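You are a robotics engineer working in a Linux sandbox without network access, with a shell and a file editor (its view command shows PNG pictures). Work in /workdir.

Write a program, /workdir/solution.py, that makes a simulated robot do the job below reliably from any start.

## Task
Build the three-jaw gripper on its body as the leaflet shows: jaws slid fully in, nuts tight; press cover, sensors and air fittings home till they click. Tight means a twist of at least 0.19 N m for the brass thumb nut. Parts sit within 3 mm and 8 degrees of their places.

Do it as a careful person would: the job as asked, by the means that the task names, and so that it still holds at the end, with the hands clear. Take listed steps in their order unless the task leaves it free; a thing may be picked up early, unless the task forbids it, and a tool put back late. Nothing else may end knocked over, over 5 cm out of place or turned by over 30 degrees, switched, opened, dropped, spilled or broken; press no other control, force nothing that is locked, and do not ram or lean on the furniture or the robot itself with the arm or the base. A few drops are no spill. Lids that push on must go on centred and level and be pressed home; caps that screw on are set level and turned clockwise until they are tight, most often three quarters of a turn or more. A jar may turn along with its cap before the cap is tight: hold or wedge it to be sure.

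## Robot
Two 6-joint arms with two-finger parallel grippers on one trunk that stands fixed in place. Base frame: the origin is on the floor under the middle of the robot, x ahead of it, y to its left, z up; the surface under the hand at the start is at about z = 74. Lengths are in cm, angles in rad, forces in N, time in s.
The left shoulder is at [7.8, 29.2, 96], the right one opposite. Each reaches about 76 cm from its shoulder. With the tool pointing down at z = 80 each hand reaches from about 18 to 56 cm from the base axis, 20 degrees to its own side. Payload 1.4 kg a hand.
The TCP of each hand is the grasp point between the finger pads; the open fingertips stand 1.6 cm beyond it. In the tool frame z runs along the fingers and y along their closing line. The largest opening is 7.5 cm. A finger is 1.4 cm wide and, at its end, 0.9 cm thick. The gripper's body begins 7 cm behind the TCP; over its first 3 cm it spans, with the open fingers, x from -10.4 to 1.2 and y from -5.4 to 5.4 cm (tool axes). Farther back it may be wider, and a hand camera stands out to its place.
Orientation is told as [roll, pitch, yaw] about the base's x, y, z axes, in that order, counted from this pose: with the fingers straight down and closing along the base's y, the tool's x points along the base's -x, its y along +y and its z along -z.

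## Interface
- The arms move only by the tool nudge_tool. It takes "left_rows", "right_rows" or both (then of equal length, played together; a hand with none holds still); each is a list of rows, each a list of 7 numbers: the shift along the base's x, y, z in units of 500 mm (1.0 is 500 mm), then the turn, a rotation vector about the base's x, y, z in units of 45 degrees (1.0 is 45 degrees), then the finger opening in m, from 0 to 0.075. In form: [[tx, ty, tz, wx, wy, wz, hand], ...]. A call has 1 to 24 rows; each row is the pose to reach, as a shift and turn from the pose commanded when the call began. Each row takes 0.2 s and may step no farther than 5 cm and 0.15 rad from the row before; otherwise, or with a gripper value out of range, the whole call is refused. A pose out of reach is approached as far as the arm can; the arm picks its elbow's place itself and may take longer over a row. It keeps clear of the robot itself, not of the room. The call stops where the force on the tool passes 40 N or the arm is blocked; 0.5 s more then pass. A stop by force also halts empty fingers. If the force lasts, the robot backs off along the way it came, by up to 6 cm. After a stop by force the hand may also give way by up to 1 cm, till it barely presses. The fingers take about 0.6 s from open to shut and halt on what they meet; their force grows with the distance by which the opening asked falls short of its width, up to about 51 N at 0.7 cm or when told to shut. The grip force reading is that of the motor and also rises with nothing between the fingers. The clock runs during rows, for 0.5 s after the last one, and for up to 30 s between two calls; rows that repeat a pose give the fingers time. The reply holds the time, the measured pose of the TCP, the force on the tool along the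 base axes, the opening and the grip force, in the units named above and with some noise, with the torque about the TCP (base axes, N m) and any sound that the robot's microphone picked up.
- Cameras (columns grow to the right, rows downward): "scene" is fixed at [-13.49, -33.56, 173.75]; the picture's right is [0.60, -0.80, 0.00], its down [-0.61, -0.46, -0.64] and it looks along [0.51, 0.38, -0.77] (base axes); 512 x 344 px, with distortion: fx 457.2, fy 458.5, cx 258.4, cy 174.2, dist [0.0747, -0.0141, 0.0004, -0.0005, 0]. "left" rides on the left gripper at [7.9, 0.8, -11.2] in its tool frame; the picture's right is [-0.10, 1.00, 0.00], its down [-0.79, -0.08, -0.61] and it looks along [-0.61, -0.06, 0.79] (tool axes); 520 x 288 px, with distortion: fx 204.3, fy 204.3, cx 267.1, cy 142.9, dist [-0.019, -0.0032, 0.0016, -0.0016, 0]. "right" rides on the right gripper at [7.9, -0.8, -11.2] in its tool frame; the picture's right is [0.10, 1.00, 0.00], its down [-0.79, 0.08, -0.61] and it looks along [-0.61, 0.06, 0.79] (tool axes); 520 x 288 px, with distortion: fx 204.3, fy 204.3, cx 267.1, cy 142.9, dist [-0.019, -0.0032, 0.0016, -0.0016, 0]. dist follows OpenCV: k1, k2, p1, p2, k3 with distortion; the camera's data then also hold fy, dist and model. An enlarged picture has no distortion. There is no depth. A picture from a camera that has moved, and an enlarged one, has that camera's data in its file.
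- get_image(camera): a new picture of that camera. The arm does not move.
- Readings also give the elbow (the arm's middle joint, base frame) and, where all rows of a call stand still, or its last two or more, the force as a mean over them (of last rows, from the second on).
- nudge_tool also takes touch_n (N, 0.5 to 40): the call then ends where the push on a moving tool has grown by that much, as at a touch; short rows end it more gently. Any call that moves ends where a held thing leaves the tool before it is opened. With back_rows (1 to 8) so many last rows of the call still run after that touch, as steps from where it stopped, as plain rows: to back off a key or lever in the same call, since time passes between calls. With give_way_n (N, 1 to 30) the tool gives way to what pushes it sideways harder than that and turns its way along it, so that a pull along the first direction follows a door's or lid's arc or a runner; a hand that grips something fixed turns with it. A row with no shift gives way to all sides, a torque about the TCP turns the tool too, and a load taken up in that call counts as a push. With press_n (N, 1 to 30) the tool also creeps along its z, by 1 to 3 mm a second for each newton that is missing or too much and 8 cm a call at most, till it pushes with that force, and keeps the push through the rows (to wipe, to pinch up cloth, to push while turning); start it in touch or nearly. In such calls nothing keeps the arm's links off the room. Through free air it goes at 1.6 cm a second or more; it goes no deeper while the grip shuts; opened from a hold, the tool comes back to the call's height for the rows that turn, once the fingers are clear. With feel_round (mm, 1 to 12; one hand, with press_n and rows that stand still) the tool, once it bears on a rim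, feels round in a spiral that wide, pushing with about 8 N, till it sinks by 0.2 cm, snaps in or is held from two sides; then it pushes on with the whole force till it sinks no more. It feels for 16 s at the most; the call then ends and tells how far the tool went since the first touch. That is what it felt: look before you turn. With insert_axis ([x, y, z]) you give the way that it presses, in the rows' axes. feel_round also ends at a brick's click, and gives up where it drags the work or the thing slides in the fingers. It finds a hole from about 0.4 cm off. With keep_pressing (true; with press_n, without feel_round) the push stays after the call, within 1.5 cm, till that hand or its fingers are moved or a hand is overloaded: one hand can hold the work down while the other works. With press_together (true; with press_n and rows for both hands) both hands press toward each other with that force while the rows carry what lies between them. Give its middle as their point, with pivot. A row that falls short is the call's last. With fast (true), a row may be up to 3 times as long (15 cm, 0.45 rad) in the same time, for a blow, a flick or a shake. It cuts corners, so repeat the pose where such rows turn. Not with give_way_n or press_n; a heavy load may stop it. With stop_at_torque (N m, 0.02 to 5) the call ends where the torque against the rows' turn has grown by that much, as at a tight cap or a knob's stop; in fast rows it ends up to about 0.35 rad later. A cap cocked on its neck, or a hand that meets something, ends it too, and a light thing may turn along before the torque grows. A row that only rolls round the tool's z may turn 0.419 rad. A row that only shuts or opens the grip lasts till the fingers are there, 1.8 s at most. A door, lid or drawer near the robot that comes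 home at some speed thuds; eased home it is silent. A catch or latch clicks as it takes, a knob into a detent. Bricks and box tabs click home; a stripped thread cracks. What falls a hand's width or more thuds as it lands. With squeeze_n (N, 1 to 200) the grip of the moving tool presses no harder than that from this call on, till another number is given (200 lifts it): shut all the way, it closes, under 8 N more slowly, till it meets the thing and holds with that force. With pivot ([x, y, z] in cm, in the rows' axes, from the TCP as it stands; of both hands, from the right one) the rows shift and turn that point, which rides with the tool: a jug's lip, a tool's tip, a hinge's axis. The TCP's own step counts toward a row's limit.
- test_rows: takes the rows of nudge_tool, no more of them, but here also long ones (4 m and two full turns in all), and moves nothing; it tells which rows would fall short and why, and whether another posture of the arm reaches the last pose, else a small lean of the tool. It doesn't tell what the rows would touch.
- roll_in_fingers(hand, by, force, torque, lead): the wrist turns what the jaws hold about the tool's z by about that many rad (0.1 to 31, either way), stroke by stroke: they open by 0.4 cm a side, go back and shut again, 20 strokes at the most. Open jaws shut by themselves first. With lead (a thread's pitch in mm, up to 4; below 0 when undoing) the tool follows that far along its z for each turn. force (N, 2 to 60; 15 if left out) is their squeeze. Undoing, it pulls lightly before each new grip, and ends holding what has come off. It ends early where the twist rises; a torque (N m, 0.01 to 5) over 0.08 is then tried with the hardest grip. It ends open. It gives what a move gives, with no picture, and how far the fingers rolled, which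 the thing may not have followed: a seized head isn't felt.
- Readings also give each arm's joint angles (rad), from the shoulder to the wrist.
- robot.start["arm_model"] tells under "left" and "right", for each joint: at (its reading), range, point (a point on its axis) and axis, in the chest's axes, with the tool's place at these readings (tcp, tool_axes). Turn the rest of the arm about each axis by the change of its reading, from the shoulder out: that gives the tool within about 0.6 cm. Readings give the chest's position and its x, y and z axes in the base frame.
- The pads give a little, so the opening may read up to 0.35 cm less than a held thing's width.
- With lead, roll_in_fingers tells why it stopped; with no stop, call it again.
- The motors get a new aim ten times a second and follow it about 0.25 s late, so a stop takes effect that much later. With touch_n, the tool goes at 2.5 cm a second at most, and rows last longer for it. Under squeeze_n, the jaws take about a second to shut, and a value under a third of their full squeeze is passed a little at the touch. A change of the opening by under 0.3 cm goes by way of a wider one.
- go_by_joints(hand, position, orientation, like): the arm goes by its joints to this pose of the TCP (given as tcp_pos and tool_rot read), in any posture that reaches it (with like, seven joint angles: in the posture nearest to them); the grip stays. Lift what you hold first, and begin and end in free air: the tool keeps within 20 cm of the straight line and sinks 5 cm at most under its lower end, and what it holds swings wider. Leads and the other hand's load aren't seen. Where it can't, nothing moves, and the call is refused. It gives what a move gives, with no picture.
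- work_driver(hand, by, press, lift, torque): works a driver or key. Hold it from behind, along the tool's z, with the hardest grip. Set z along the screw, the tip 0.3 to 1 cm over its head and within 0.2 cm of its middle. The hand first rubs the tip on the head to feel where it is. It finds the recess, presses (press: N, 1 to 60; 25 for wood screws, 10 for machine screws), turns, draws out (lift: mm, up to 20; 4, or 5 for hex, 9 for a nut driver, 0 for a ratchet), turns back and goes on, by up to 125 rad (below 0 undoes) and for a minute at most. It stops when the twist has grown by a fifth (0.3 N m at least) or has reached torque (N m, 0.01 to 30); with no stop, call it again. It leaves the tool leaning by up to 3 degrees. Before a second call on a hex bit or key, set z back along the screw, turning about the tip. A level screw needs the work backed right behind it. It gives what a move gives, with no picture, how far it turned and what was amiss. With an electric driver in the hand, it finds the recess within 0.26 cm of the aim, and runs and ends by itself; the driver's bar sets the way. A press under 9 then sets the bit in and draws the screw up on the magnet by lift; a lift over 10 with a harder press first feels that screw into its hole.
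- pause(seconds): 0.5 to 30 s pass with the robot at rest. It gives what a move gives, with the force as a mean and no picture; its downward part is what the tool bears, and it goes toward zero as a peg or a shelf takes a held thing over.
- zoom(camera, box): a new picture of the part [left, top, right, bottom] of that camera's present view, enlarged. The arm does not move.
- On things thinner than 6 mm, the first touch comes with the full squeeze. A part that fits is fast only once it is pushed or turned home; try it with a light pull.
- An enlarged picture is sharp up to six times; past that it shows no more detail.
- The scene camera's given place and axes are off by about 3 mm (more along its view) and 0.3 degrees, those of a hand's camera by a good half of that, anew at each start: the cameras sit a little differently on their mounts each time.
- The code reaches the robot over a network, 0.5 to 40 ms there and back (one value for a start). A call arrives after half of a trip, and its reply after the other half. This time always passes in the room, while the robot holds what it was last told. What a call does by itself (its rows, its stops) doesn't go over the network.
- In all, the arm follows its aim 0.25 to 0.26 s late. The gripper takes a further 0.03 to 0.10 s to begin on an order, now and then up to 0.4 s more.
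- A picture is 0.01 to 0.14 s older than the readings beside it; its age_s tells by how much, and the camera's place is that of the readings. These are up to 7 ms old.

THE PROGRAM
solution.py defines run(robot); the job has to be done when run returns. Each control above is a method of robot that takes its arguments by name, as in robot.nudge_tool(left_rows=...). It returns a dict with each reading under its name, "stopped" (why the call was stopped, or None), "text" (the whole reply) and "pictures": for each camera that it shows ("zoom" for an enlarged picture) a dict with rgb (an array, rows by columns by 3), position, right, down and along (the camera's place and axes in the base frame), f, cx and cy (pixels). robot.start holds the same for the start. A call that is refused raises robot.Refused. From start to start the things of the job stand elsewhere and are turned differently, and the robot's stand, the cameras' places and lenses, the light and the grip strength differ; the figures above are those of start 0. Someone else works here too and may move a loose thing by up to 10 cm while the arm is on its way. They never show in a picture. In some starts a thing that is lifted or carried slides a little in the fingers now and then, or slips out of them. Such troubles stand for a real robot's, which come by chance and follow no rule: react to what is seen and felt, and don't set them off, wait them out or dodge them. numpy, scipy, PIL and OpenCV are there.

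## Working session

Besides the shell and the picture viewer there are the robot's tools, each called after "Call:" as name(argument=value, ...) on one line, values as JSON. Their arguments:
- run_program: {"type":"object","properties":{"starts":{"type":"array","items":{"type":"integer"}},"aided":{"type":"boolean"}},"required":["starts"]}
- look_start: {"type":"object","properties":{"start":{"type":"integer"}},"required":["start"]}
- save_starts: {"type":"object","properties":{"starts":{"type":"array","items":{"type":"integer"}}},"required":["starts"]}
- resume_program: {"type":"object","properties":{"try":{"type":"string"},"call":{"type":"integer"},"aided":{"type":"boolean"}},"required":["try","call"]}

Start 0 reads:
t: 0.0
left_tcp_pos: [27.83, 18.31, 102.19]
left_tool_rot: [-0.01, 0.0, -0.004]
left_ft_force: [-0.1, 0.7, -0.3]
left_ft_torque: [0.02, 0.01, -0.02]
left_width: 7.53
left_finger_force: 0.2
left_joint angles: [0.415, 0.065, 0.0, 1.592, 1.482, 1.562, 0.41]
left_elbow: [9.43, 28.48, 122.21]
right_tcp_pos: [28.71, -42.21, 97.47]
right_tool_rot: [-0.012, 0.009, -0.004]
right_ft_force: [0.5, 0.7, -0.4]
right_ft_torque: [0.01, 0.0, 0.03]
right_width: 7.5
right_finger_force: 0.0
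right_joint angles: [-0.415, 0.098, 0.0, 1.744, 1.302, 1.585, -0.412]
right_elbow: [10.21, -31.76, 122.33]
chest position: [0.01, -0.0, 96.02]
chest axes: [[1.0, -0.0002, 0.0], [0.0002, 1.0, 0.0], [0.0, 0.0, 1.0]]
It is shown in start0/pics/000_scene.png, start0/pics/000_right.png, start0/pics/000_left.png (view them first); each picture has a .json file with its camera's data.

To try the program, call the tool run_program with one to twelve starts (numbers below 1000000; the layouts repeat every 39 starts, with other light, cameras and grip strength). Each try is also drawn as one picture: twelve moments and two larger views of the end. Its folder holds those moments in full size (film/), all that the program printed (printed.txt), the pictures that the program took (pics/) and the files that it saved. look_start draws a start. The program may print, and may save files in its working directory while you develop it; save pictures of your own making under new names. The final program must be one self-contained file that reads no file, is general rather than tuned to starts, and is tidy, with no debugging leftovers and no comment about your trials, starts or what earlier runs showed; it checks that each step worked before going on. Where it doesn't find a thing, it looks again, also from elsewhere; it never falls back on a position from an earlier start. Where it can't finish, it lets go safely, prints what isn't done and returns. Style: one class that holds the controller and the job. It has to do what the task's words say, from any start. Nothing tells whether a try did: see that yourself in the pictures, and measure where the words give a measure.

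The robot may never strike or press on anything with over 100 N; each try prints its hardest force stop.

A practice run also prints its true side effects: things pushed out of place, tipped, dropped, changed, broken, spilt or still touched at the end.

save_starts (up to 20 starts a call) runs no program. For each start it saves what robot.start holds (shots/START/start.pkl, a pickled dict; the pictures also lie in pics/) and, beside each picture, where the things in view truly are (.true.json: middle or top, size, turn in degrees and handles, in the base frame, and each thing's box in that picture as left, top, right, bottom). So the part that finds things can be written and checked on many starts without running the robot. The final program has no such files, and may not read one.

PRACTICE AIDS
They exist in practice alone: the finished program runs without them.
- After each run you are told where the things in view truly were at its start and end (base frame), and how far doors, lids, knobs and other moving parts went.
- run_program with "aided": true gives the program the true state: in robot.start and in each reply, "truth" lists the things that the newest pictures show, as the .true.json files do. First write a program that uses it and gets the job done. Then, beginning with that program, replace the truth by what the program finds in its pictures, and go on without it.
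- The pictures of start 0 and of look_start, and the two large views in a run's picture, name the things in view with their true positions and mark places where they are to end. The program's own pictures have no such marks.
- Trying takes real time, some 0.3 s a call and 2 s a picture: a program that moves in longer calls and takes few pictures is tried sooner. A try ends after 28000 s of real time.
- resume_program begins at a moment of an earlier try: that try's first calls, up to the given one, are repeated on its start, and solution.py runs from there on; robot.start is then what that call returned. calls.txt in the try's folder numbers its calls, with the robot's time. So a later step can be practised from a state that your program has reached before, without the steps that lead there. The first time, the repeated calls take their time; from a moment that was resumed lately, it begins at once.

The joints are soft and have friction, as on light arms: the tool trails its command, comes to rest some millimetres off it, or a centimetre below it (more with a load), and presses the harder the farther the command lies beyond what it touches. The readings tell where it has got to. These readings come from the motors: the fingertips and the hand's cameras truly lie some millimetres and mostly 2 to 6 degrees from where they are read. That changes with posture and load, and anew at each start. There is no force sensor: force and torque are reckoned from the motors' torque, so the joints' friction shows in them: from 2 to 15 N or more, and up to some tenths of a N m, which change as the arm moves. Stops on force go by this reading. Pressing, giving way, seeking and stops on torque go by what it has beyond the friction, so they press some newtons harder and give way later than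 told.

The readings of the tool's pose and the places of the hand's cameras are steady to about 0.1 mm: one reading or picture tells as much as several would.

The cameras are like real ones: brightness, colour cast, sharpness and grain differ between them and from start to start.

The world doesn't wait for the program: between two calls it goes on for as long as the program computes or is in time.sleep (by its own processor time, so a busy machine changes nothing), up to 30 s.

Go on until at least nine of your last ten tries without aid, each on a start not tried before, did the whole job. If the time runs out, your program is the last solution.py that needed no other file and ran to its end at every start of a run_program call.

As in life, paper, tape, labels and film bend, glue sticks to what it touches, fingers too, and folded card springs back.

```bash
cd /workdir; ls -laR . | head -100; nproc; free -g; python3 -c "import numpy, scipy, cv2, PIL; print(numpy.__version__, scipy.__version__, cv2.__version__, PIL.__version__)"
```

```text
.:
total 16
drwxr-xr-x  4 agent agent 4096 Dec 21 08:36 .
drwxr-xr-x 22 root  root  4096 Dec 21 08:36 ..
drwxr-xr-x  2 agent agent 4096 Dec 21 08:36 pics
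drwxr-xr-x  3 agent agent 4096 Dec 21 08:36 start0

./pics:
total 8
drwxr-xr-x 2 agent agent 4096 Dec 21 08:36 .
drwxr-xr-x 4 agent agent 4096 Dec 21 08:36 ..

./start0:
total 12
drwxr-xr-x 3 agent agent 4096 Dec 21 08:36 .
drwxr-xr-x 4 agent agent 4096 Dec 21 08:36 ..
drwxr-xr-x 2 agent agent 4096 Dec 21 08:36 pics

./start0/pics:
total 676
drwxr-xr-x 2 agent agent   4096 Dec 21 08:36 .
drwxr-xr-x 3 agent agent   4096 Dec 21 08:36 ..
-rw-r--r-- 1 agent agent    276 Jan  1  1970 000_left.json
-rw-r--r-- 1 agent agent 206820 Jan  1  1970 000_left.png
-rw-r--r-- 1 agent agent    276 Jan  1  1970 000_right.json
-rw-r--r-- 1 agent agent 201060 Jan  1  1970 000_right.png
-rw-r--r-- 1 agent agent    277 Jan  1  1970 000_scene.json
-rw-r--r-- 1 agent agent 255199 Jan  1  1970 000_scene.png
2
               total        used        free      shared  buff/cache   available
Mem:               3           0           3           0           0           3
Swap:              0           0           0
2.3.5 1.16.1 4.12.0 12.3.0
```

View /workdir/start0/pics/000_scene.png

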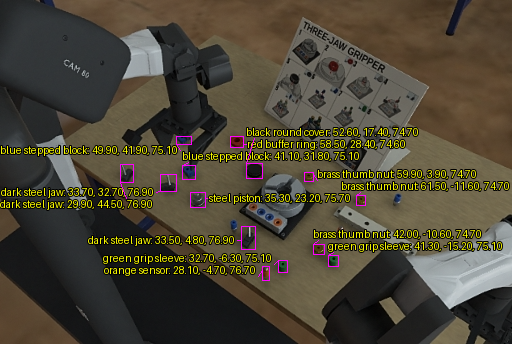

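View /workdir/start0/pics/000_right.png

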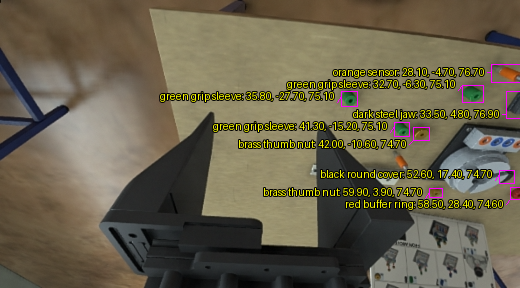

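View /workdir/start0/pics/000_left.png

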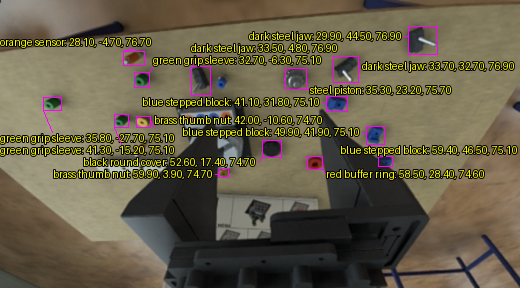

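Call:
save_starts(starts=[0,1,2,3,4,5,6,7,8,9,10,11,12,13,14,15,16,17,18,19])

```text
shots/0: start.pkl, pics/000_scene.true.json, pics/000_right.true.json, pics/000_left.true.json
shots/1: start.pkl, pics/000_scene.true.json, pics/000_right.true.json, pics/000_left.true.json
shots/2: start.pkl, pics/000_scene.true.json, pics/000_right.true.json, pics/000_left.true.json
shots/3: start.pkl, pics/000_scene.true.json, pics/000_right.true.json, pics/000_left.true.json
shots/4: start.pkl, pics/000_scene.true.json, pics/000_right.true.json, pics/000_left.true.json
shots/5: start.pkl, pics/000_scene.true.json, pics/000_right.true.json, pics/000_left.true.json
shots/6: start.pkl, pics/000_scene.true.json, pics/000_right.true.json, pics/000_left.true.json
shots/7: start.pkl, pics/000_scene.true.json, pics/000_right.true.json, pics/000_left.true.json
shots/8: start.pkl, pics/000_scene.true.json, pics/000_right.true.json, pics/000_left.true.json
shots/9: start.pkl, pics/000_scene.true.json, pics/000_right.true.json, pics/000_left.true.json
shots/10: start.pkl, pics/000_scene.true.json, pics/000_right.true.json, pics/000_left.true.json
shots/11: start.pkl, pics/000_scene.true.json, pics/000_right.true.json, pics/000_left.true.json
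shots/12: start.pkl, pics/000_scene.true.json, pics/000_right.true.json, pics/000_left.true.json
shots/13: start.pkl, pics/000_scene.true.json, pics/000_right.true.json, pics/000_left.true.json
shots/14: start.pkl, pics/000_scene.true.json, pics/000_right.true.json, pics/000_left.true.json
shots/15: start.pkl, pics/000_scene.true.json, pics/000_right.true.json, pics/000_left.true.json
shots/16: start.pkl, pics/000_scene.true.json, pics/000_right.true.json, pics/000_left.true.json
shots/17: start.pkl, pics/000_scene.true.json, pics/000_right.true.json, pics/000_left.true.json
shots/18: start.pkl, pics/000_scene.true.json, pics/000_right.true.json, pics/000_left.true.json
shots/19: start.pkl, pics/000_scene.true.json, pics/000_right.true.json, pics/000_left.true.json
```

```bash
cd /workdir; cat start0/pics/*.json; ls -R shots | head -40
```

```text
{"position": [19.82, 19.22, 113.48], "right": [0.1008, 0.9949, -0.0102], "down": [0.7874, -0.0735, 0.612], "along": [0.6081, -0.0698, -0.7908], "f": 204.3, "cx": 267.1, "cy": 142.9, "fy": 204.3, "dist": [-0.019, -0.0032, 0.0016, -0.0016, 0], "model": "radial", "age_s": 0.033}{"position": [20.96, -42.79, 108.82], "right": [-0.094, 0.9955, -0.0114], "down": [0.7926, 0.0818, 0.6044], "along": [0.6026, 0.0478, -0.7966], "f": 204.3, "cx": 267.1, "cy": 142.9, "fy": 204.3, "dist": [-0.019, -0.0032, 0.0016, -0.0016, 0], "model": "radial", "age_s": 0.026}{"position": [-13.49, -33.56, 173.75], "right": [0.5993, -0.8005, 0.0], "down": [-0.6143, -0.4599, -0.6412], "along": [0.5133, 0.3842, -0.7674], "f": 457.2, "cx": 258.4, "cy": 174.2, "fy": 458.5, "dist": [0.0747, -0.0141, 0.0004, -0.0005, 0], "model": "radial", "age_s": 0.124}shots:
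0
1
10
11
12
13
14
15
16
17
18
19
2
3
4
5
6
7
8
9

shots/0:
pics
start.pkl

shots/0/pics:
000_left.json
000_left.png
000_left.true.json
000_right.json
000_right.png
000_right.true.json
000_scene.json
000_scene.png
000_scene.true.json

shots/1:
pics
start.pkl
```

```bash
cd /workdir; cat shots/0/pics/000_scene.true.json; echo; python3 -c "
import pickle
s=pickle.load(open('shots/0/start.pkl','rb'))
for k,v in s.items():
    if k=='pictures':
        for c,p in v.items(): print(c,{a:(b.shape if a=='rgb' else b) for a,b in p.items()})
    else: print(k,':',v)
"
```

```text
{"time_s": 0.0, "things": [{"name": "red buffer ring", "centre": [58.5, 28.4, 74.6], "size": [3.9, 3.9, 1.2], "yaw": -101.0, "tilt": 0, "foot_top_z": [74.0, 75.2], "box": [230, 136, 243, 147]}, {"name": "steel piston", "centre": [35.3, 23.2, 75.7], "size": [4.0, 4.0, 3.4], "yaw": 26.0, "tilt": 0, "foot_top_z": [74.0, 77.4], "box": [190, 192, 205, 207]}, {"name": "dark steel jaw", "centre": [33.5, 4.8, 76.9], "size": [3.8, 2.2, 5.9], "yaw": 9.0, "tilt": 0, "foot_top_z": [74.0, 79.9], "box": [241, 226, 255, 249]}, {"name": "blue stepped block", "centre": [41.1, 31.8, 75.1], "size": [3.4, 2.2, 2.3], "yaw": -107.0, "tilt": 0, "foot_top_z": [74.0, 76.3], "box": [182, 165, 195, 179]}, {"name": "green grip sleeve", "centre": [32.7, -6.3, 75.1], "size": [2.0, 2.0, 2.2], "yaw": -115.0, "tilt": 0, "foot_top_z": [74.0, 76.2], "box": [278, 260, 287, 272]}, {"name": "dark steel jaw", "centre": [33.7, 32.7, 76.9], "size": [3.8, 2.2, 5.9], "yaw": -55.0, "tilt": 0, "foot_top_z": [74.0, 79.9], "box": [160, 174, 176, 191]}, {"name": "blue stepped block", "centre": [49.9, 41.9, 75.1], "size": [3.4, 2.2, 2.3], "yaw": -15.0, "tilt": 0, "foot_top_z": [74.0, 76.3], "box": [176, 136, 191, 144]}, {"name": "green grip sleeve", "centre":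 [35.8, -27.7, 75.1], "size": [2.0, 2.0, 2.2], "yaw": 23.0, "tilt": 0, "foot_top_z": [74.0, 76.2]}, {"name": "dark steel jaw", "centre": [29.9, 44.5, 76.9], "size": [3.8, 2.2, 5.9], "yaw": -159.0, "tilt": 0, "foot_top_z": [74.0, 79.9], "box": [120, 164, 133, 182]}, {"name": "blue stepped block", "centre": [59.4, 46.5, 75.1], "size": [3.4, 2.2, 2.3], "yaw": -83.0, "tilt": 0, "foot_top_z": [74.0, 76.3]}, {"name": "green grip sleeve", "centre": [41.3, -15.2, 75.1], "size": [2.0, 2.0, 2.2], "yaw": -4.0, "tilt": 0, "foot_top_z": [74.0, 76.2], "box": [328, 255, 338, 266]}, {"name": "black round cover", "centre": [52.6, 17.4, 74.7], "size": [4.6, 4.6, 1.4], "yaw": 134.0, "tilt": 0, "foot_top_z": [74.0, 75.4], "box": [246, 163, 262, 178]}, {"name": "brass thumb nut", "centre": [42.0, -10.6, 74.7], "size": [2.5, 2.5, 1.4], "yaw": -97.0, "tilt": 0, "foot_top_z": [74.0, 75.4], "box": [313, 244, 324, 254]}, {"name": "brass thumb nut", "centre": [61.5, -11.6, 74.7], "size": [2.5, 2.5, 1.4], "yaw": -50.0, "tilt": 0, "foot_top_z": [74.0, 75.4], "box": [356, 195, 365, 205]}, {"name": "brass thumb nut", "centre": [59.9, 3.9, 74.7], "size": [2.5, 2.5, 1.4], "yaw": 31.0, "tilt": 0, "foot_top_z": [74.0, 75.4], "box": [304, 172, 313, 181]}, {"name": "orange sensor", "centre": [28.1, -4.7, 76.7], "size": [1.4, 1.4, 5.4], "yaw": -118.0, "tilt": 0, "foot_top_z": [74.0, 79.4], "box": [262, 266, 269, 280]}]}
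stopped : None
text : t: 0.0
left_tcp_pos: [27.83, 18.31, 102.19]
left_tool_rot: [-0.01, 0.0, -0.004]
left_ft_force: [-0.1, 0.7, -0.3]
left_ft_torque: [0.02, 0.01, -0.02]
left_width: 7.53
left_finger_force: 0.2
left_joint angles: [0.415, 0.065, 0.0, 1.592, 1.482, 1.562, 0.41]
left_elbow: [9.43, 28.48, 122.21]
right_tcp_pos: [28.71, -42.21, 97.47]
right_tool_rot: [-0.012, 0.009, -0.004]
right_ft_force: [0.5, 0.7, -0.4]
right_ft_torque: [0.01, 0.0, 0.03]
right_width: 7.5
right_finger_force: 0.0
right_joint angles: [-0.415, 0.098, 0.0, 1.744, 1.302, 1.585, -0.412]
right_elbow: [10.21, -31.76, 122.33]
chest position: [0.01, -0.0, 96.02]
chest axes: [[1.0, -0.0002, 0.0], [0.0002, 1.0, 0.0], [0.0, 0.0, 1.0]]
t : 0.0
left_tcp_pos : [27.83, 18.31, 102.19]
left_tool_rot : [-0.01, 0.0, -0.004]
left_ft_force : [-0.1, 0.7, -0.3]
left_ft_torque : [0.02, 0.01, -0.02]
left_width : 7.53
left_finger_force : 0.2
left_joint angles : [0.415, 0.065, 0.0, 1.592, 1.482, 1.562, 0.41]
left_elbow : [9.43, 28.48, 122.21]
right_tcp_pos : [28.71, -42.21, 97.47]
right_tool_rot : [-0.012, 0.009, -0.004]
right_ft_force : [0.5, 0.7, -0.4]
right_ft_torque : [0.01, 0.0, 0.03]
right_width : 7.5
right_finger_force : 0.0
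right_joint angles : [-0.415, 0.098, 0.0, 1.744, 1.302, 1.585, -0.412]
right_elbow : [10.21, -31.76, 122.33]
chest position : [0.01, -0.0, 96.02]
chest axes : [[1.0, -0.0002, 0.0], [0.0002, 1.0, 0.0], [0.0, 0.0, 1.0]]
scene {'position': array([-13.49, -33.56, 173.75]), 'right': array([ 0.5993, -0.8005,  0.    ]), 'down': array([-0.6143, -0.4599, -0.6412]), 'along': array([ 0.5133,  0.3842, -0.7674]), 'f': 457.2, 'cx': 258.4, 'cy': 174.2, 'fy': 458.5, 'dist': array([ 0.0747, -0.0141,  0.0004, -0.0005,  0.    ]), 'model': 'radial', 'age_s': 0.124, 'rgb': (344, 512, 3)}
right {'position': array([ 20.96, -42.79, 108.82]), 'right': array([-0.094 ,  0.9955, -0.0114]), 'down': array([0.7926, 0.0818, 0.6044]), 'along': array([ 0.6026,  0.0478, -0.7966]), 'f': 204.3, 'cx': 267.1, 'cy': 142.9, 'fy': 204.3, 'dist': array([-0.019 , -0.0032,  0.0016, -0.0016,  0.    ]), 'model': 'radial', 'age_s': 0.026, 'rgb': (288, 520, 3)}
left {'position': array([ 19.82,  19.22, 113.48]), 'right': array([ 0.1008,  0.9949, -0.0102]), 'down': array([ 0.7874, -0.0735,  0.612 ]), 'along': array([ 0.6081, -0.0698, -0.7908]), 'f': 204.3, 'cx': 267.1, 'cy': 142.9, 'fy': 204.3, 'dist': array([-0.019 , -0.0032,  0.0016, -0.0016,  0.    ]), 'model': 'radial', 'age_s': 0.033, 'rgb': (288, 520, 3)}
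arm_model : {'left': {'at': [0.41452, 0.06475, 0.0, 1.59139, 1.48231, 1.56155, 0.41033], 'range': [[-2.58309, 3.01942], [-1.53589, 2.05949], [0.0, 0.0], [0.03491, 3.05433], [-1.53589, 1.53589], [0.03491, 3.10669], [-2.05949, 2.05949]], 'point': [[6.0, 30.0, -4.09], [7.83, 29.19, 0.0], [7.83, 29.19, 0.0], [9.39, 28.5, 26.34], [32.2, 18.47, 30.23], [35.84, 16.87, 22.85], [32.22, 18.42, 19.3]], 'axis': [[0.0, 0.0, -1.0], [0.4028, 0.9153, 0.0], [0.0, 0.0, 0.0], [0.4028, 0.9153, 0.0], [0.4028, 0.9153, 0.0], [0.9153, -0.4028, 0.0032], [0.0008, 0.0097, 1.0]], 'slides': [False, False, False, False, False, False, False], 'tcp': [27.81, 18.32, 6.21], 'tool_axes': [[-1.0, 0.0042, 0.0007], [0.0041, 0.9999, -0.0097], [-0.0008, -0.0097, -1.0]]}, 'right': {'at': [-0.41574, 0.09826, 0.0, 1.74393, 1.30219, 1.58493, -0.41172], 'range': [[-2.58309, 3.01942], [-1.53589, 2.05949], [0.0, 0.0], [0.03491, 3.05433], [-1.53589, 1.53589], [0.03491, 3.10669], [-2.05949, 2.05949]], 'point': [[6.0, -30.0, -4.09], [7.83, -30.81, 0.0], [7.83, -30.81, 0.0], [10.2, -31.85, 26.27], [33.27, -42.03, 25.48], [36.86, -43.62, 18.07], [33.22, -42.07, 14.55]], 'axis': [[0.0, 0.0, 1.0], [0.4038, 0.9148, 0.0], [0.0, 0.0, 0.0], [0.4038, 0.9148, 0.0], [0.4038, 0.9148, 0.0], [-0.9148, 0.4038, 0.0028], [-0.0083, -0.0117, -0.9999]], 'slides': [False, False, False, False, False, False, False], 'tcp': [28.71, -42.2, 1.49], 'tool_axes': [[-1.0, 0.004, 0.0082], [0.0039, 0.9999, -0.0118], [-0.0083, -0.0117, -0.9999]]}}
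```

Call:
save_starts(starts=[20,21,22,23,24,25,26,27,28,29,30,31,32,33,34,35,36,37,38])

```text
shots/20: start.pkl, pics/000_scene.true.json, pics/000_right.true.json, pics/000_left.true.json
shots/21: start.pkl, pics/000_scene.true.json, pics/000_right.true.json, pics/000_left.true.json
shots/22: start.pkl, pics/000_scene.true.json, pics/000_right.true.json, pics/000_left.true.json
shots/23: start.pkl, pics/000_scene.true.json, pics/000_right.true.json, pics/000_left.true.json
shots/24: start.pkl, pics/000_scene.true.json, pics/000_right.true.json, pics/000_left.true.json
shots/25: start.pkl, pics/000_scene.true.json, pics/000_right.true.json, pics/000_left.true.json
shots/26: start.pkl, pics/000_scene.true.json, pics/000_right.true.json, pics/000_left.true.json
shots/27: start.pkl, pics/000_scene.true.json, pics/000_right.true.json, pics/000_left.true.json
shots/28: start.pkl, pics/000_scene.true.json, pics/000_right.true.json, pics/000_left.true.json
shots/29: start.pkl, pics/000_scene.true.json, pics/000_right.true.json, pics/000_left.true.json
shots/30: start.pkl, pics/000_scene.true.json, pics/000_right.true.json, pics/000_left.true.json
shots/31: start.pkl, pics/000_scene.true.json, pics/000_right.true.json, pics/000_left.true.json
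shots/32: start.pkl, pics/000_scene.true.json, pics/000_right.true.json, pics/000_left.true.json
shots/33: start.pkl, pics/000_scene.true.json, pics/000_right.true.json, pics/000_left.true.json
shots/34: start.pkl, pics/000_scene.true.json, pics/000_right.true.json, pics/000_left.true.json
shots/35: start.pkl, pics/000_scene.true.json, pics/000_right.true.json, pics/000_left.true.json
shots/36: start.pkl, pics/000_scene.true.json, pics/000_right.true.json, pics/000_left.true.json
shots/37: start.pkl, pics/000_scene.true.json, pics/000_right.true.json, pics/000_left.true.json
shots/38: start.pkl, pics/000_scene.true.json, pics/000_right.true.json, pics/000_left.true.json
```

```bash
cd /workdir; mkdir -p tmp; python3 -c "
import pickle, numpy as np, cv2
ims=[]
for i in range(12):
    s=pickle.load(open(f'shots/{i}/start.pkl','rb'))
    ims.append(s['pictures']['scene']['rgb'])
m=np.vstack([np.hstack(ims[r*3:r*3+3]) for r in range(4)])
cv2.imwrite('tmp/m.png',m[...,::-1])
s=pickle.load(open(f'shots/0/start.pkl','rb'))
cv2.imwrite('tmp/s0.png',cv2.resize(s['pictures']['scene']['rgb'][...,::-1],None,fx=3,fy=3,interpolation=cv2.INTER_CUBIC))
"
```

```text
(no output)
```

View /workdir/tmp/m.png

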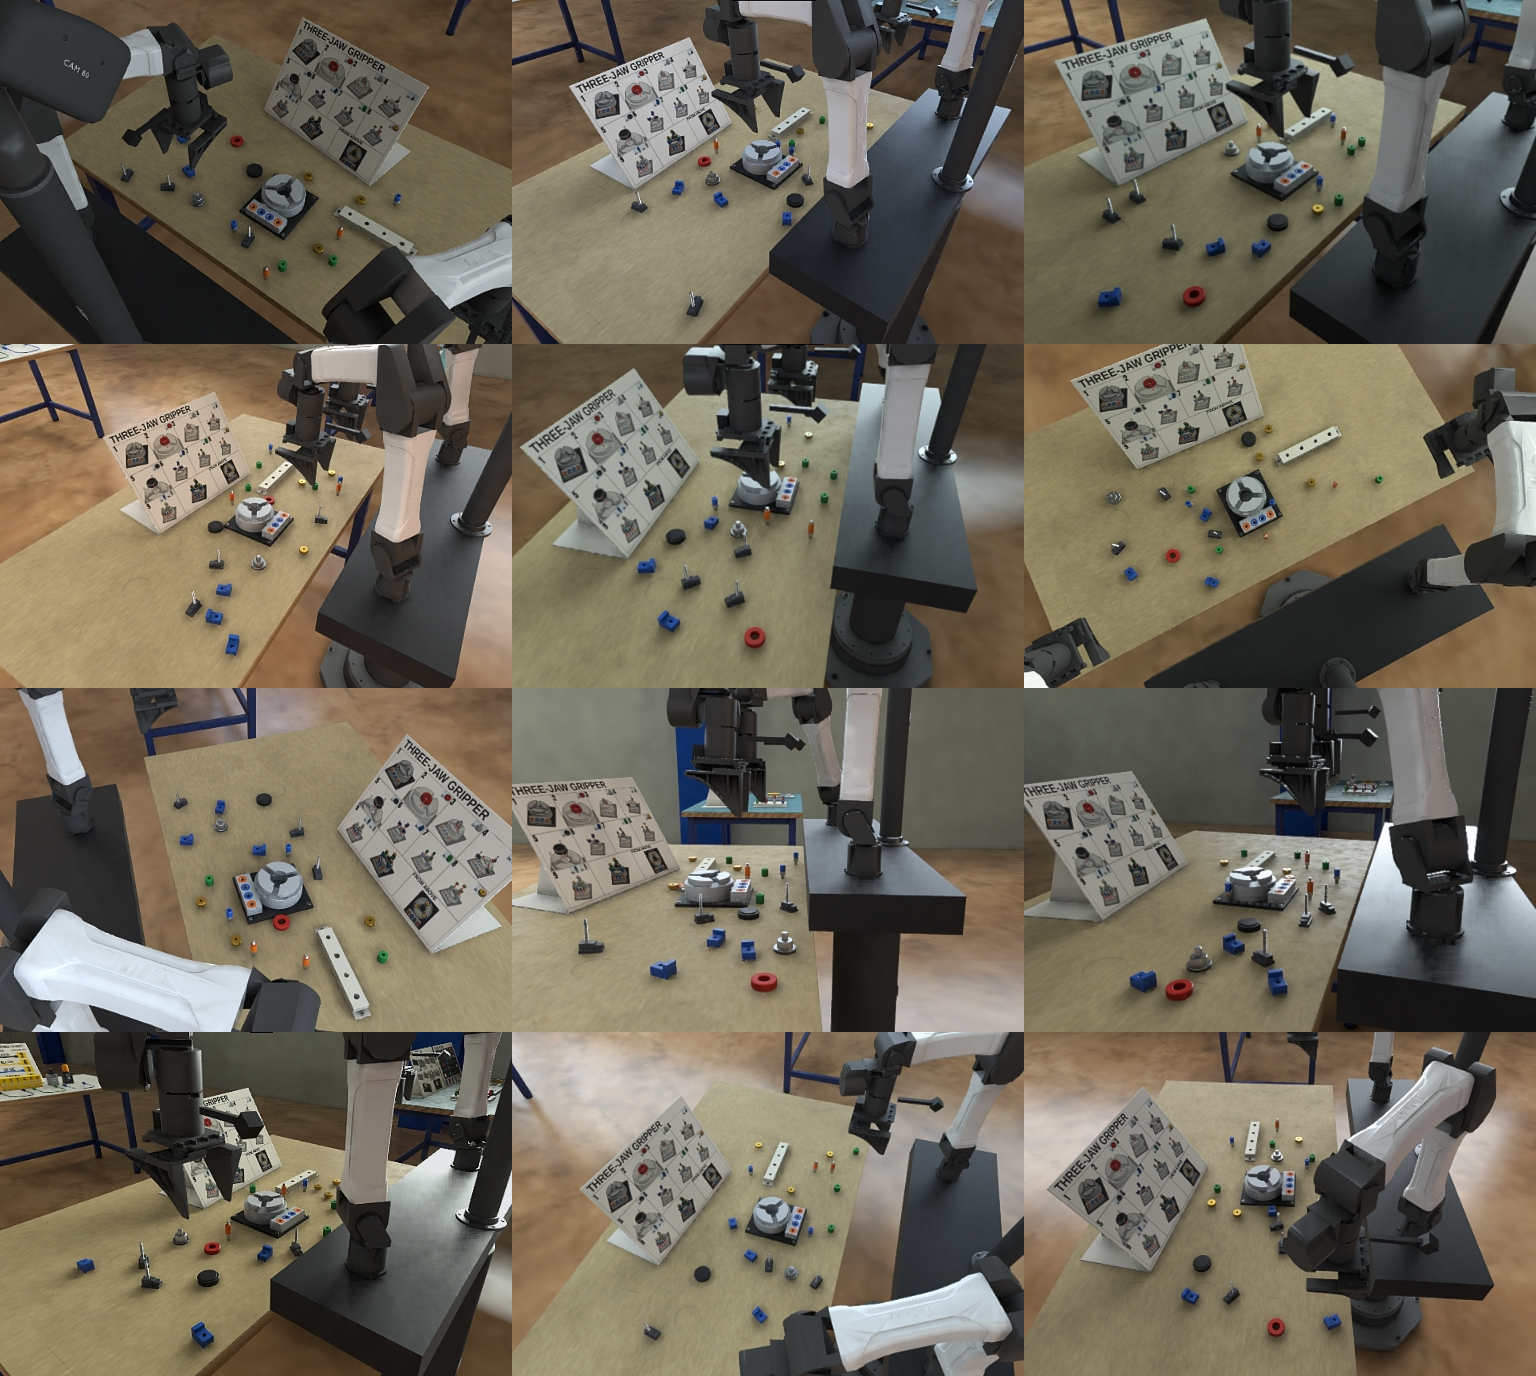

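View /workdir/tmp/s0.png

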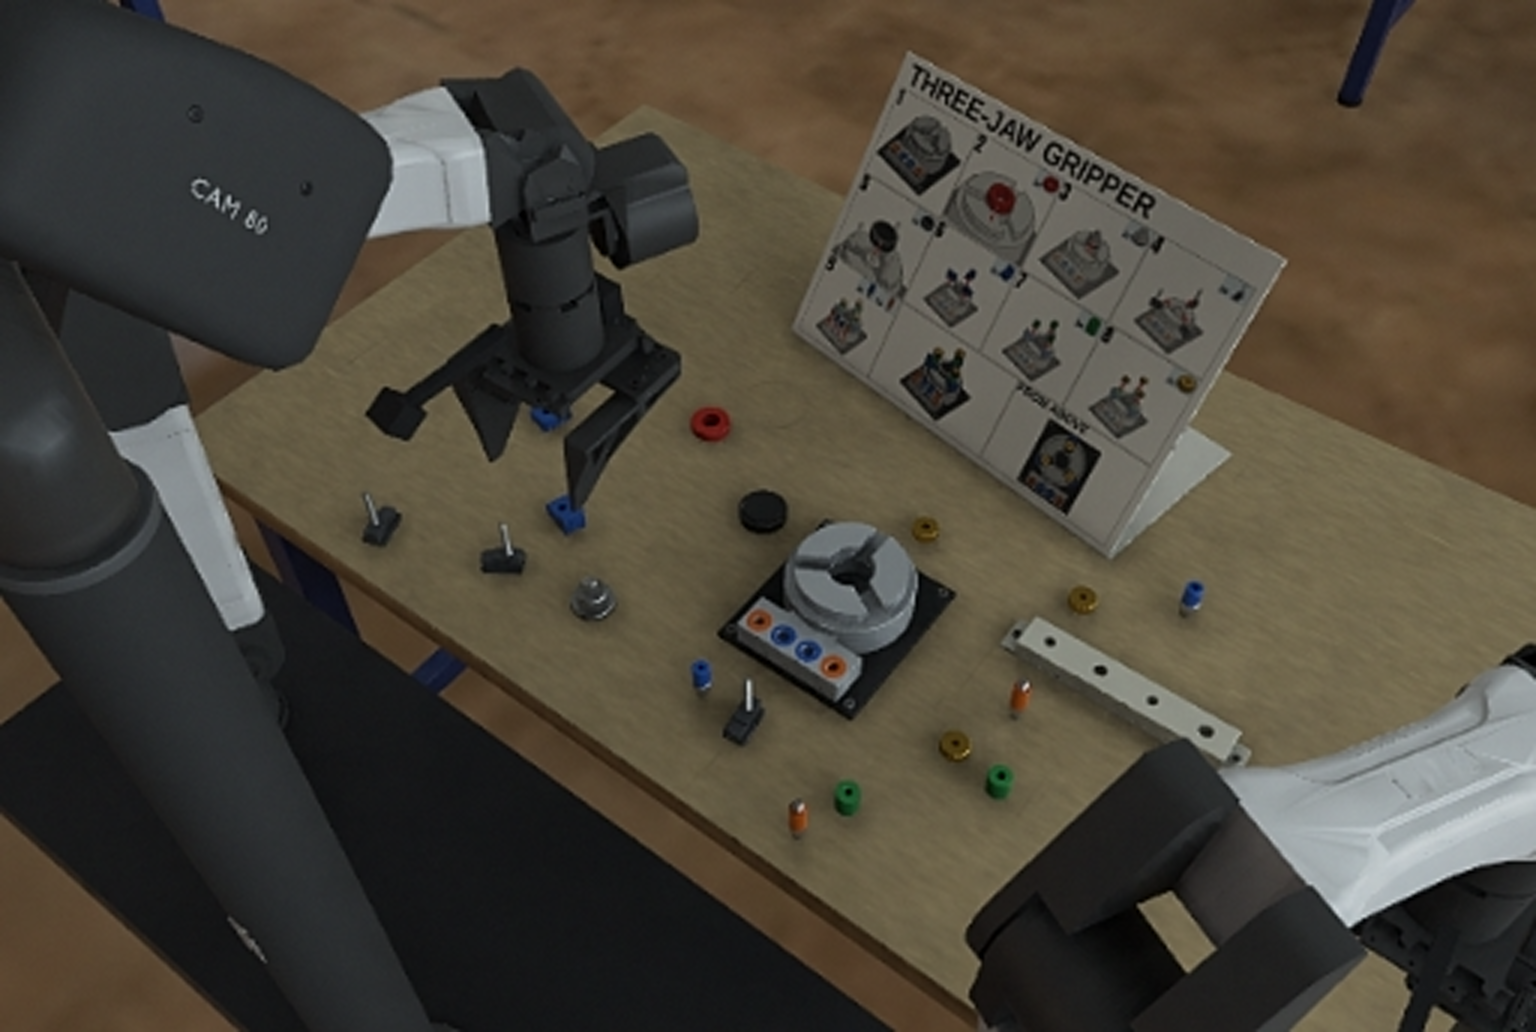

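Call:
look_start(start=1)

```text
t: 0.0
left_tcp_pos: [31.18, 24.14, 101.42]
left_tool_rot: [-0.016, -0.014, -0.003]
left_ft_force: [-0.2, -0.2, 0.2]
left_ft_torque: [0.01, -0.01, 0.02]
left_width: 7.47
left_finger_force: 0.0
left_joint angles: [0.188, 0.105, 0.0, 1.576, 1.443, 1.559, 0.185]
left_elbow: [10.75, 28.89, 122.31]
right_tcp_pos: [29.57, -41.11, 97.58]
right_tool_rot: [-0.012, 0.002, -0.008]
right_ft_force: [0.5, 0.2, 0.4]
right_ft_torque: [-0.01, 0.01, -0.01]
right_width: 7.47
right_finger_force: 0.0
right_joint angles: [-0.372, 0.108, 0.0, 1.73, 1.302, 1.583, -0.365]
right_elbow: [10.56, -31.61, 122.16]
chest position: [0.02, -0.0, 96.0]
chest axes: [[1.0, -0.0002, 0.0], [0.0002, 1.0, 0.0], [0.0, 0.0, 1.0]]
pictures: runs/003_start1/pics/000_scene.png, runs/003_start1/pics/000_right.png, runs/003_start1/pics/000_left.png
```

```bash
cd /workdir; cat > solution.py <<'EOF'
import numpy as np, cv2
def run(robot):
    def z(cam, box, name):
        r = robot.zoom(camera=cam, box=box)
        p = r['pictures']['zoom']
        print(name, p['rgb'].shape, {k:v for k,v in p.items() if k!='rgb'}, r['t'] if 't' in r else None)
        cv2.imwrite(name+'.png', p['rgb'][...,::-1])
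        return r
    print(robot.start.keys())
    print(robot.start.get('truth'))
    r=z('scene',[0,10,260,200],'z_all')
    print(r['text'])
    print(r.keys())
    for i,b in enumerate([[20,50,105,125],[90,35,175,110],[150,25,235,100],[60,110,145,185],[120,95,205,170],[160,75,245,150],[220,130,305,200]]):
        z('scene',b,f'z_{i}')
    print([m for m in dir(robot) if not m.startswith('_')])
EOF
```

```text
(no output)
```

Call:
run_program(starts=[2], aided=true)

```text
start 2: the program ran to its end; ended at 0 s after 8 calls; force stops 0; side effects: none; picture: runs/004_start2/film.png
truly, at the start (base frame, cm): red buffer ring middle [34.1, 47.8, 74.6], turned 9.0 degrees; steel piston middle [62.5, 9.9, 75.7], turned -40.0 degrees; dark steel jaw middle [64.1, 44.7, 76.9], turned -179.0 degrees; blue stepped block middle [45.1, 57.4, 75.1], turned -135.0 degrees; green grip sleeve middle [38.0, -9.9, 75.1], turned 60.0 degrees; dark steel jaw middle [47.4, 41.9, 76.9], turned -153.0 degrees; blue stepped block middle [39.7, 37.4, 75.1], turned -118.0 degrees; green grip sleeve middle [38.1, -15.3, 75.1], turned -133.0 degrees; dark steel jaw middle [65.2, 37.3, 76.9], turned 178.0 degrees; blue stepped block middle [32.6, 31.6, 75.1], turned 90.0 degrees; green grip sleeve middle [29.1, 9.4, 75.1], turned -58.0 degrees; black round cover middle [35.2, 23.5, 74.7], turned 83.0 degrees; brass thumb nut middle [30.9, 15.0, 74.7], turned -55.0 degrees; brass thumb nut middle [63.1, -7.0, 74.7], turned 3.0 degrees; brass thumb nut middle [33.0, -31.0, 74.7], turned 136.0 degrees; orange sensor middle [60.5, 1.1, 76.7], turned -155.0 degrees
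truly, at the end (base frame, cm): red buffer ring middle [34.1, 47.8, 74.6], turned 9.0 degrees; steel piston middle [62.5, 9.9, 75.7], turned -40.0 degrees; dark steel jaw middle [64.1, 44.7, 76.9], turned -179.0 degrees; blue stepped block middle [45.1, 57.4, 75.1], turned -135.0 degrees; green grip sleeve middle [38.0, -9.9, 75.1], turned 60.0 degrees; dark steel jaw middle [47.4, 41.9, 76.9], turned -153.0 degrees; blue stepped block middle [39.7, 37.4, 75.1], turned -118.0 degrees; green grip sleeve middle [38.1, -15.3, 75.1], turned -133.0 degrees; dark steel jaw middle [65.2, 37.3, 76.9], turned 178.0 degrees; blue stepped block middle [32.6, 31.6, 75.1], turned 90.0 degrees; green grip sleeve middle [29.1, 9.4, 75.1], turned -58.0 degrees; black round cover middle [35.2, 23.5, 74.7], turned 83.0 degrees; brass thumb nut middle [30.9, 15.0, 74.7], turned -55.0 degrees; brass thumb nut middle [63.1, -7.0, 74.7], turned 3.0 degrees; brass thumb nut middle [33.0, -31.0, 74.7], turned 136.0 degrees; orange sensor middle [60.5, 1.1, 76.7], turned -155.0 degrees
e': 'brass thumb nut', 'centre': [33.0, -31.0, 74.7], 'size': [2.5, 2.5, 1.4], 'yaw': 136.0, 'tilt': 0, 'foot_top_z': [74.0, 75.4]}, {'name': 'orange sensor', 'centre': [60.5, 1.1, 76.7], 'size': [1.4, 1.4, 5.4], 'yaw': -155.0, 'tilt': 0, 'foot_top_z': [74.0, 79.4]}]
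z_all (346, 512, 3) {'position': array([-11.58,  79.04, 139.79]), 'right': array([-0.774 , -0.6331,  0.    ]), 'down': array([-0.3722,  0.455 , -0.809 ]), 'along': array([ 0.5122, -0.6262, -0.5879]), 'f': 834.6, 'cx': 471.3, 'cy': 298.2, 'age_s': 0.1} None
1.84 times; it has an f, cx and cy of its own
dict_keys(['stopped', 'text', '1.84 times; it has an f, cx and cy of its own', 'truth', 'pictures'])
z_0 (346, 512, 3) {'position': array([-11.58,  79.04, 139.79]), 'right': array([-0.774 , -0.6331,  0.    ]), 'down': array([-0.3722,  0.455 , -0.809 ]), 'along': array([ 0.5122, -0.6262, -0.5879]), 'f': 2117.0, 'cx': 1153.5, 'cy': 570.1, 'age_s': 0.107} None
z_1 (346, 512, 3) {'position': array([-11.58,  79.04, 139.79]), 'right': array([-0.774 , -0.6331,  0.    ]), 'down': array([-0.3722,  0.455 , -0.809 ]), 'along': array([ 0.5122, -0.6262, -0.5879]), 'f': 2112.3, 'cx': 835.4, 'cy': 640.1, 'age_s': 0.114} None
z_2 (346, 512, 3) {'position': array([-11.58,  79.04, 139.79]), 'right': array([-0.774 , -0.6331,  0.    ]), 'down': array([-0.3722,  0.455 , -0.809 ]), 'along': array([ 0.5122, -0.6262, -0.5879]), 'f': 2117.0, 'cx': 560.9, 'cy': 688.5, 'age_s': 0.087} None
z_3 (346, 512, 3) {'position': array([-11.58,  79.04, 139.79]), 'right': array([-0.774 , -0.6331,  0.    ]), 'down': array([-0.3722,  0.455 , -0.809 ]), 'along': array([ 0.5122, -0.6262, -0.5879]), 'f': 2110.1, 'cx': 972.5, 'cy': 295.6, 'age_s': 0.104} None
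z_4 (346, 512, 3) {'position': array([-11.58,  79.04, 139.79]), 'right': array([-0.774 , -0.6331,  0.    ]), 'down': array([-0.3722,  0.455 , -0.809 ]), 'along': array([ 0.5122, -0.6262, -0.5879]), 'f': 2103.3, 'cx': 697.4, 'cy': 364.8, 'age_s': 0.091} None
z_5 (346, 512, 3) {'position': array([-11.58,  79.04, 139.79]), 'right': array([-0.774 , -0.6331,  0.    ]), 'down': array([-0.3722,  0.455 , -0.809 ]), 'along': array([ 0.5122, -0.6262, -0.5879]), 'f': 2105.5, 'cx': 514.1, 'cy': 457.0, 'age_s': 0.098} None
z_6 (346, 512, 3) {'position': array([-11.58,  79.04, 139.79]), 'right': array([-0.774 , -0.6331,  0.    ]), 'down': array([-0.3722,  0.455 , -0.809 ]), 'along': array([ 0.5122, -0.6262, -0.5879]), 'f': 2248.2, 'cx': 235.7, 'cy': 218.1, 'age_s': 0.105} None
['Refused', 'start']
```

```bash
cd /workdir; ls -R runs/004_start2 | head -60; cat runs/004_start2/calls.txt; python3 -c "
import cv2, numpy as np
ims=[cv2.imread(f'runs/004_start2/z_{n}.png') for n in ['all',0,1,2,3,4,5,6]]
ims.append(ims[0]*0)
m=np.vstack([np.hstack(ims[r*3:r*3+3]) for r in range(3)])
cv2.imwrite('tmp/m.png',m)
"
```

```text
runs/004_start2:
calls.txt
film
film.png
pics
printed.txt
solution.py
z_0.png
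z_1.png
z_2.png
z_3.png
z_4.png
z_5.png
z_6.png
z_all.png

runs/004_start2/film:
00_0s.png
01_0s.png
02_0s.png
03_0s.png
04_0s.png
05_0s.png
06_0s.png
07_0s.png
08_0s.png
09_0s.png
10_0s.png
11_0s.png

runs/004_start2/pics:
000_left.json
000_left.png
000_right.json
000_right.png
000_scene.json
000_scene.png
001_zoom.json
001_zoom.png
002_zoom.json
002_zoom.png
003_zoom.json
003_zoom.png
004_zoom.json
004_zoom.png
005_zoom.json
005_zoom.png
006_zoom.json
006_zoom.png
007_zoom.json
007_zoom.png
008_zoom.json
008_zoom.png
1 0.1 s zoom
2 0.1 s zoom
3 0.2 s zoom
4 0.2 s zoom
5 0.2 s zoom
6 0.3 s zoom
7 0.3 s zoom
8 0.3 s zoom
```

View /workdir/tmp/m.png

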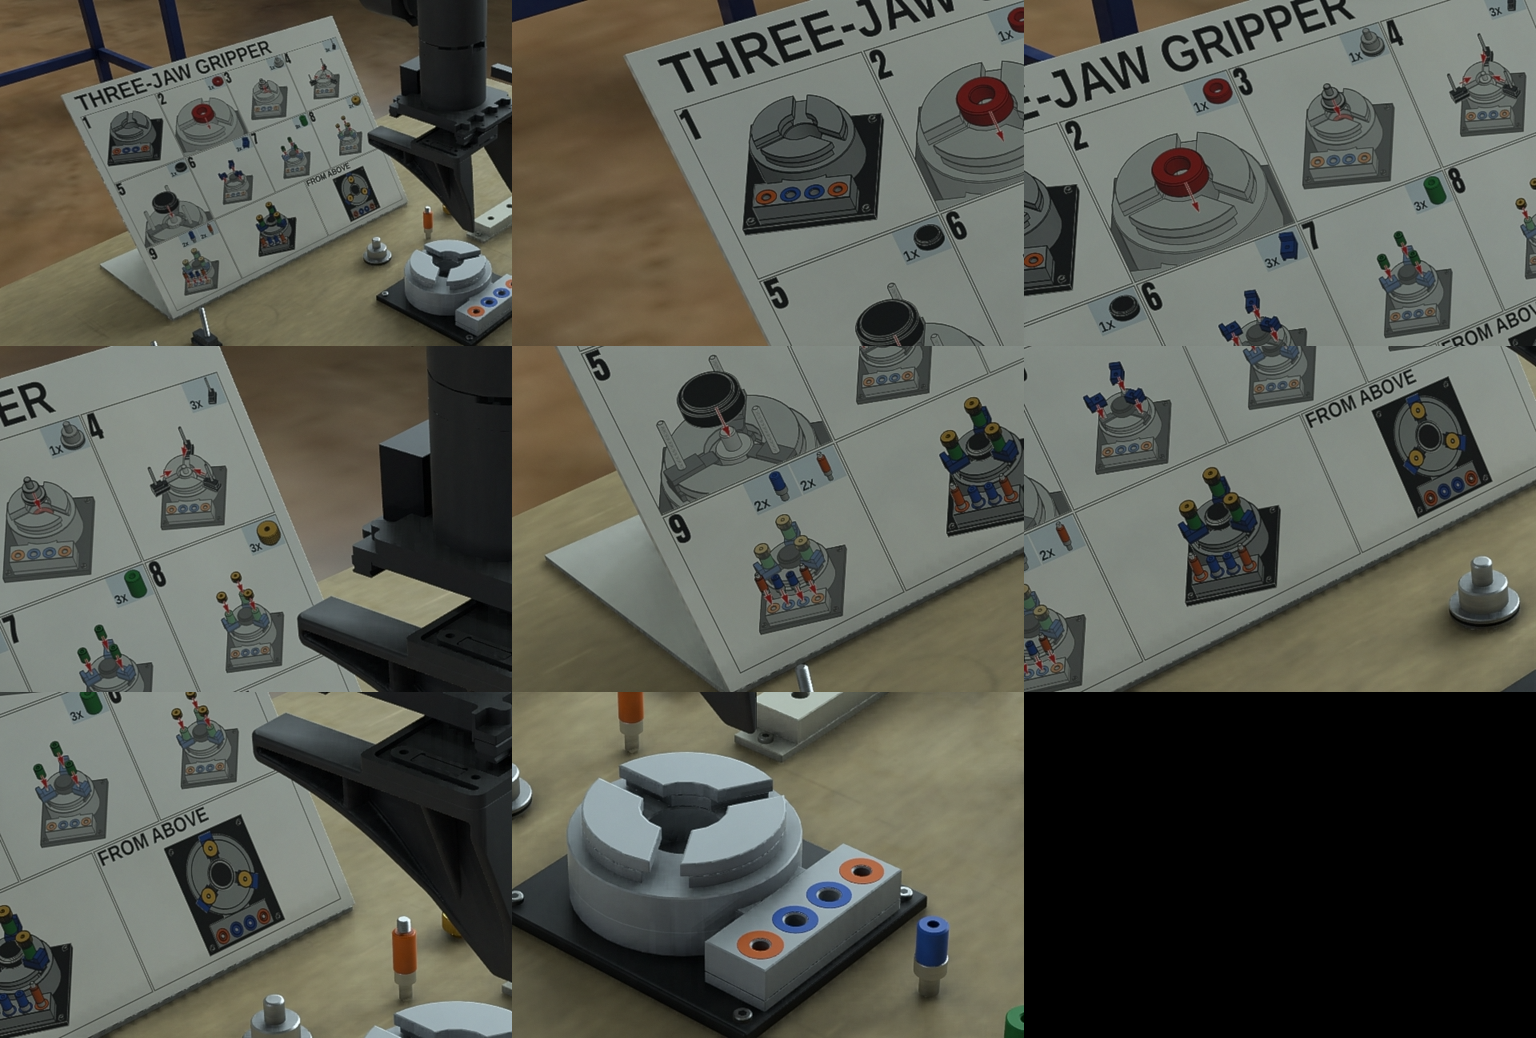

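```bash
cd /workdir; cat > solution.py <<'EOF'
import numpy as np, cv2, time, os, sys
from scipy.spatial.transform import Rotation as Rot
def run(robot):
    print(os.getcwd(), sys.version, os.listdir('.'), os.path.exists('/workdir/tmp'))
    def show(r):
        print({k:v for k,v in r.items() if k not in('pictures','truth','text')}, list(r.get('pictures',{}).keys()))
    t=time.time()
    n=6
    r=robot.nudge_tool(left_rows=[[0.1*(i+1)/n, -0.3*(i+1)/n, 0, 0,-0.8*(i+1)/n,0,0.075] for i in range(n)])
    print('real',time.time()-t)
    print(r['text']); show(r)
    t=time.time()
    r=robot.get_image(camera='left'); print('real',time.time()-t)
    print(r['text']); show(r)
    t=time.time()
    r=robot.pause(seconds=1); print('real',time.time()-t)
    print(r['text']); show(r)
    t=time.time()
    r=robot.zoom(camera='left', box=[130,0,390,144]); print('real',time.time()-t)
    print(r['text']); show(r)
    r=robot.test_rows(left_rows=[[0.6,0,0,0,0,0,0.075],[1.6,0,0,0,0,0,0.075]])
    print(r['text']); show(r)
EOF
```

```text
(no output)
```

Call:
run_program(starts=[2])

```text
start 2: the program ran to its end; ended at 3 s after 5 calls; force stops 0; side effects: none; picture: runs/005_start2/film.png
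truly, at the start (base frame, cm): red buffer ring middle [34.1, 47.8, 74.6], turned 9.0 degrees; steel piston middle [62.5, 9.9, 75.7], turned -40.0 degrees; dark steel jaw middle [64.1, 44.7, 76.9], turned -179.0 degrees; blue stepped block middle [45.1, 57.4, 75.1], turned -135.0 degrees; green grip sleeve middle [38.0, -9.9, 75.1], turned 60.0 degrees; dark steel jaw middle [47.4, 41.9, 76.9], turned -153.0 degrees; blue stepped block middle [39.7, 37.4, 75.1], turned -118.0 degrees; green grip sleeve middle [38.1, -15.3, 75.1], turned -133.0 degrees; dark steel jaw middle [65.2, 37.3, 76.9], turned 178.0 degrees; blue stepped block middle [32.6, 31.6, 75.1], turned 90.0 degrees; green grip sleeve middle [29.1, 9.4, 75.1], turned -58.0 degrees; black round cover middle [35.2, 23.5, 74.7], turned 83.0 degrees; brass thumb nut middle [30.9, 15.0, 74.7], turned -55.0 degrees; brass thumb nut middle [63.1, -7.0, 74.7], turned 3.0 degrees; brass thumb nut middle [33.0, -31.0, 74.7], turned 136.0 degrees; orange sensor middle [60.5, 1.1, 76.7], turned -155.0 degrees
truly, at the end (base frame, cm): red buffer ring middle [34.1, 47.8, 74.6], turned 9.0 degrees; steel piston middle [62.5, 9.9, 75.7], turned -40.0 degrees; dark steel jaw middle [64.1, 44.7, 76.9], turned -179.0 degrees; blue stepped block middle [45.1, 57.4, 75.1], turned -135.0 degrees; green grip sleeve middle [38.0, -9.9, 75.1], turned 60.0 degrees; dark steel jaw middle [47.4, 41.9, 76.9], turned -153.0 degrees; blue stepped block middle [39.7, 37.4, 75.1], turned -118.0 degrees; green grip sleeve middle [38.1, -15.3, 75.1], turned -133.0 degrees; dark steel jaw middle [65.2, 37.3, 76.9], turned 178.0 degrees; blue stepped block middle [32.6, 31.6, 75.1], turned 90.0 degrees; green grip sleeve middle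 [29.1, 9.4, 75.1], turned -58.0 degrees; black round cover middle [35.2, 23.5, 74.7], turned 83.0 degrees; brass thumb nut middle [30.9, 15.0, 74.7], turned -55.0 degrees; brass thumb nut middle [63.1, -7.0, 74.7], turned 3.0 degrees; brass thumb nut middle [33.0, -31.0, 74.7], turned 136.0 degrees; orange sensor middle [60.5, 1.1, 76.7], turned -155.0 degrees
les': [-0.293, 0.115, 0.0, 1.733, 1.306, 1.581, -0.291], 'right_elbow': [10.54, -31.22, 122.13], "left joints allow a turn about the tool's z of": [2.793, -1.396], 'chest position': [0.02, -0.01, 96.01], 'chest axes': [[1.0, 0.0, 0.0], [0.0, 1.0, 0.0], [0.0, 0.0, 1.0]]} []
real 1.5488941669464111
taken
{'stopped': None, 'taken': ''} ['left']
real 1.2433404922485352
t: 3.3
left_tcp_pos: [34.73, 10.82, 102.67]
left_tool_rot: [-0.012, -0.627, 0.001]
left_ft_force: [1.4, 0.1, 1.0]
left_mean force: [1.28, 0.06, 1.74]
left_ft_torque: [0.02, 0.04, -0.08]
left_width: 7.49
left_finger_force: 0.1
left_joint angles: [0.7, -0.047, 0.0, 1.747, 0.929, 1.948, 0.597]
left_elbow: [6.54, 29.29, 122.41]
right_tcp_pos: [30.19, -38.83, 97.33]
right_tool_rot: [-0.007, 0.016, -0.002]
right_ft_force: [0.3, -0.2, 0.1]
right_mean force: [-0.04, -0.02, -0.09]
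right_ft_torque: [0.02, -0.02, -0.03]
right_width: 7.5
right_finger_force: 0.0
right_joint angles: [-0.293, 0.115, 0.0, 1.733, 1.306, 1.581, -0.291]
right_elbow: [10.54, -31.22, 122.13]
chest position: [0.02, -0.01, 96.01]
chest axes: [[1.0, 0.0, 0.0], [0.0, 1.0, 0.0], [0.0, 0.0, 1.0]]
{'stopped': None, 't': 3.3, 'left_tcp_pos': [34.73, 10.82, 102.67], 'left_tool_rot': [-0.012, -0.627, 0.001], 'left_ft_force': [1.4, 0.1, 1.0], 'left_mean force': [1.28, 0.06, 1.74], 'left_ft_torque': [0.02, 0.04, -0.08], 'left_width': 7.49, 'left_finger_force': 0.1, 'left_joint angles': [0.7, -0.047, 0.0, 1.747, 0.929, 1.948, 0.597], 'left_elbow': [6.54, 29.29, 122.41], 'right_tcp_pos': [30.19, -38.83, 97.33], 'right_tool_rot': [-0.007, 0.016, -0.002], 'right_ft_force': [0.3, -0.2, 0.1], 'right_mean force': [-0.04, -0.02, -0.09], 'right_ft_torque': [0.02, -0.02, -0.03], 'right_width': 7.5, 'right_finger_force': 0.0, 'right_joint angles': [-0.293, 0.115, 0.0, 1.733, 1.306, 1.581, -0.291], 'right_elbow': [10.54, -31.22, 122.13], 'chest position': [0.02, -0.01, 96.01], 'chest axes': [[1.0, 0.0, 0.0], [0.0, 1.0, 0.0], [0.0, 0.0, 1.0]]} []
real 1.2070198059082031
1.95 times; it has an f, cx and cy of its own
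{'stopped': None, '1.95 times; it has an f, cx and cy of its own': ''} ['zoom']
left hand would fall short: row 1, 2 (row 1: the arm can't take that pose from this posture; short by 6.9 cm and 0.0 rad; no clear posture reaches the last pose from here)
{'stopped': None, 'left hand would fall short': "row 1, 2 (row 1: the arm can't take that pose from this posture; short by 6.9 cm and 0.0 rad; no clear posture reaches the last pose from here)"} []
```

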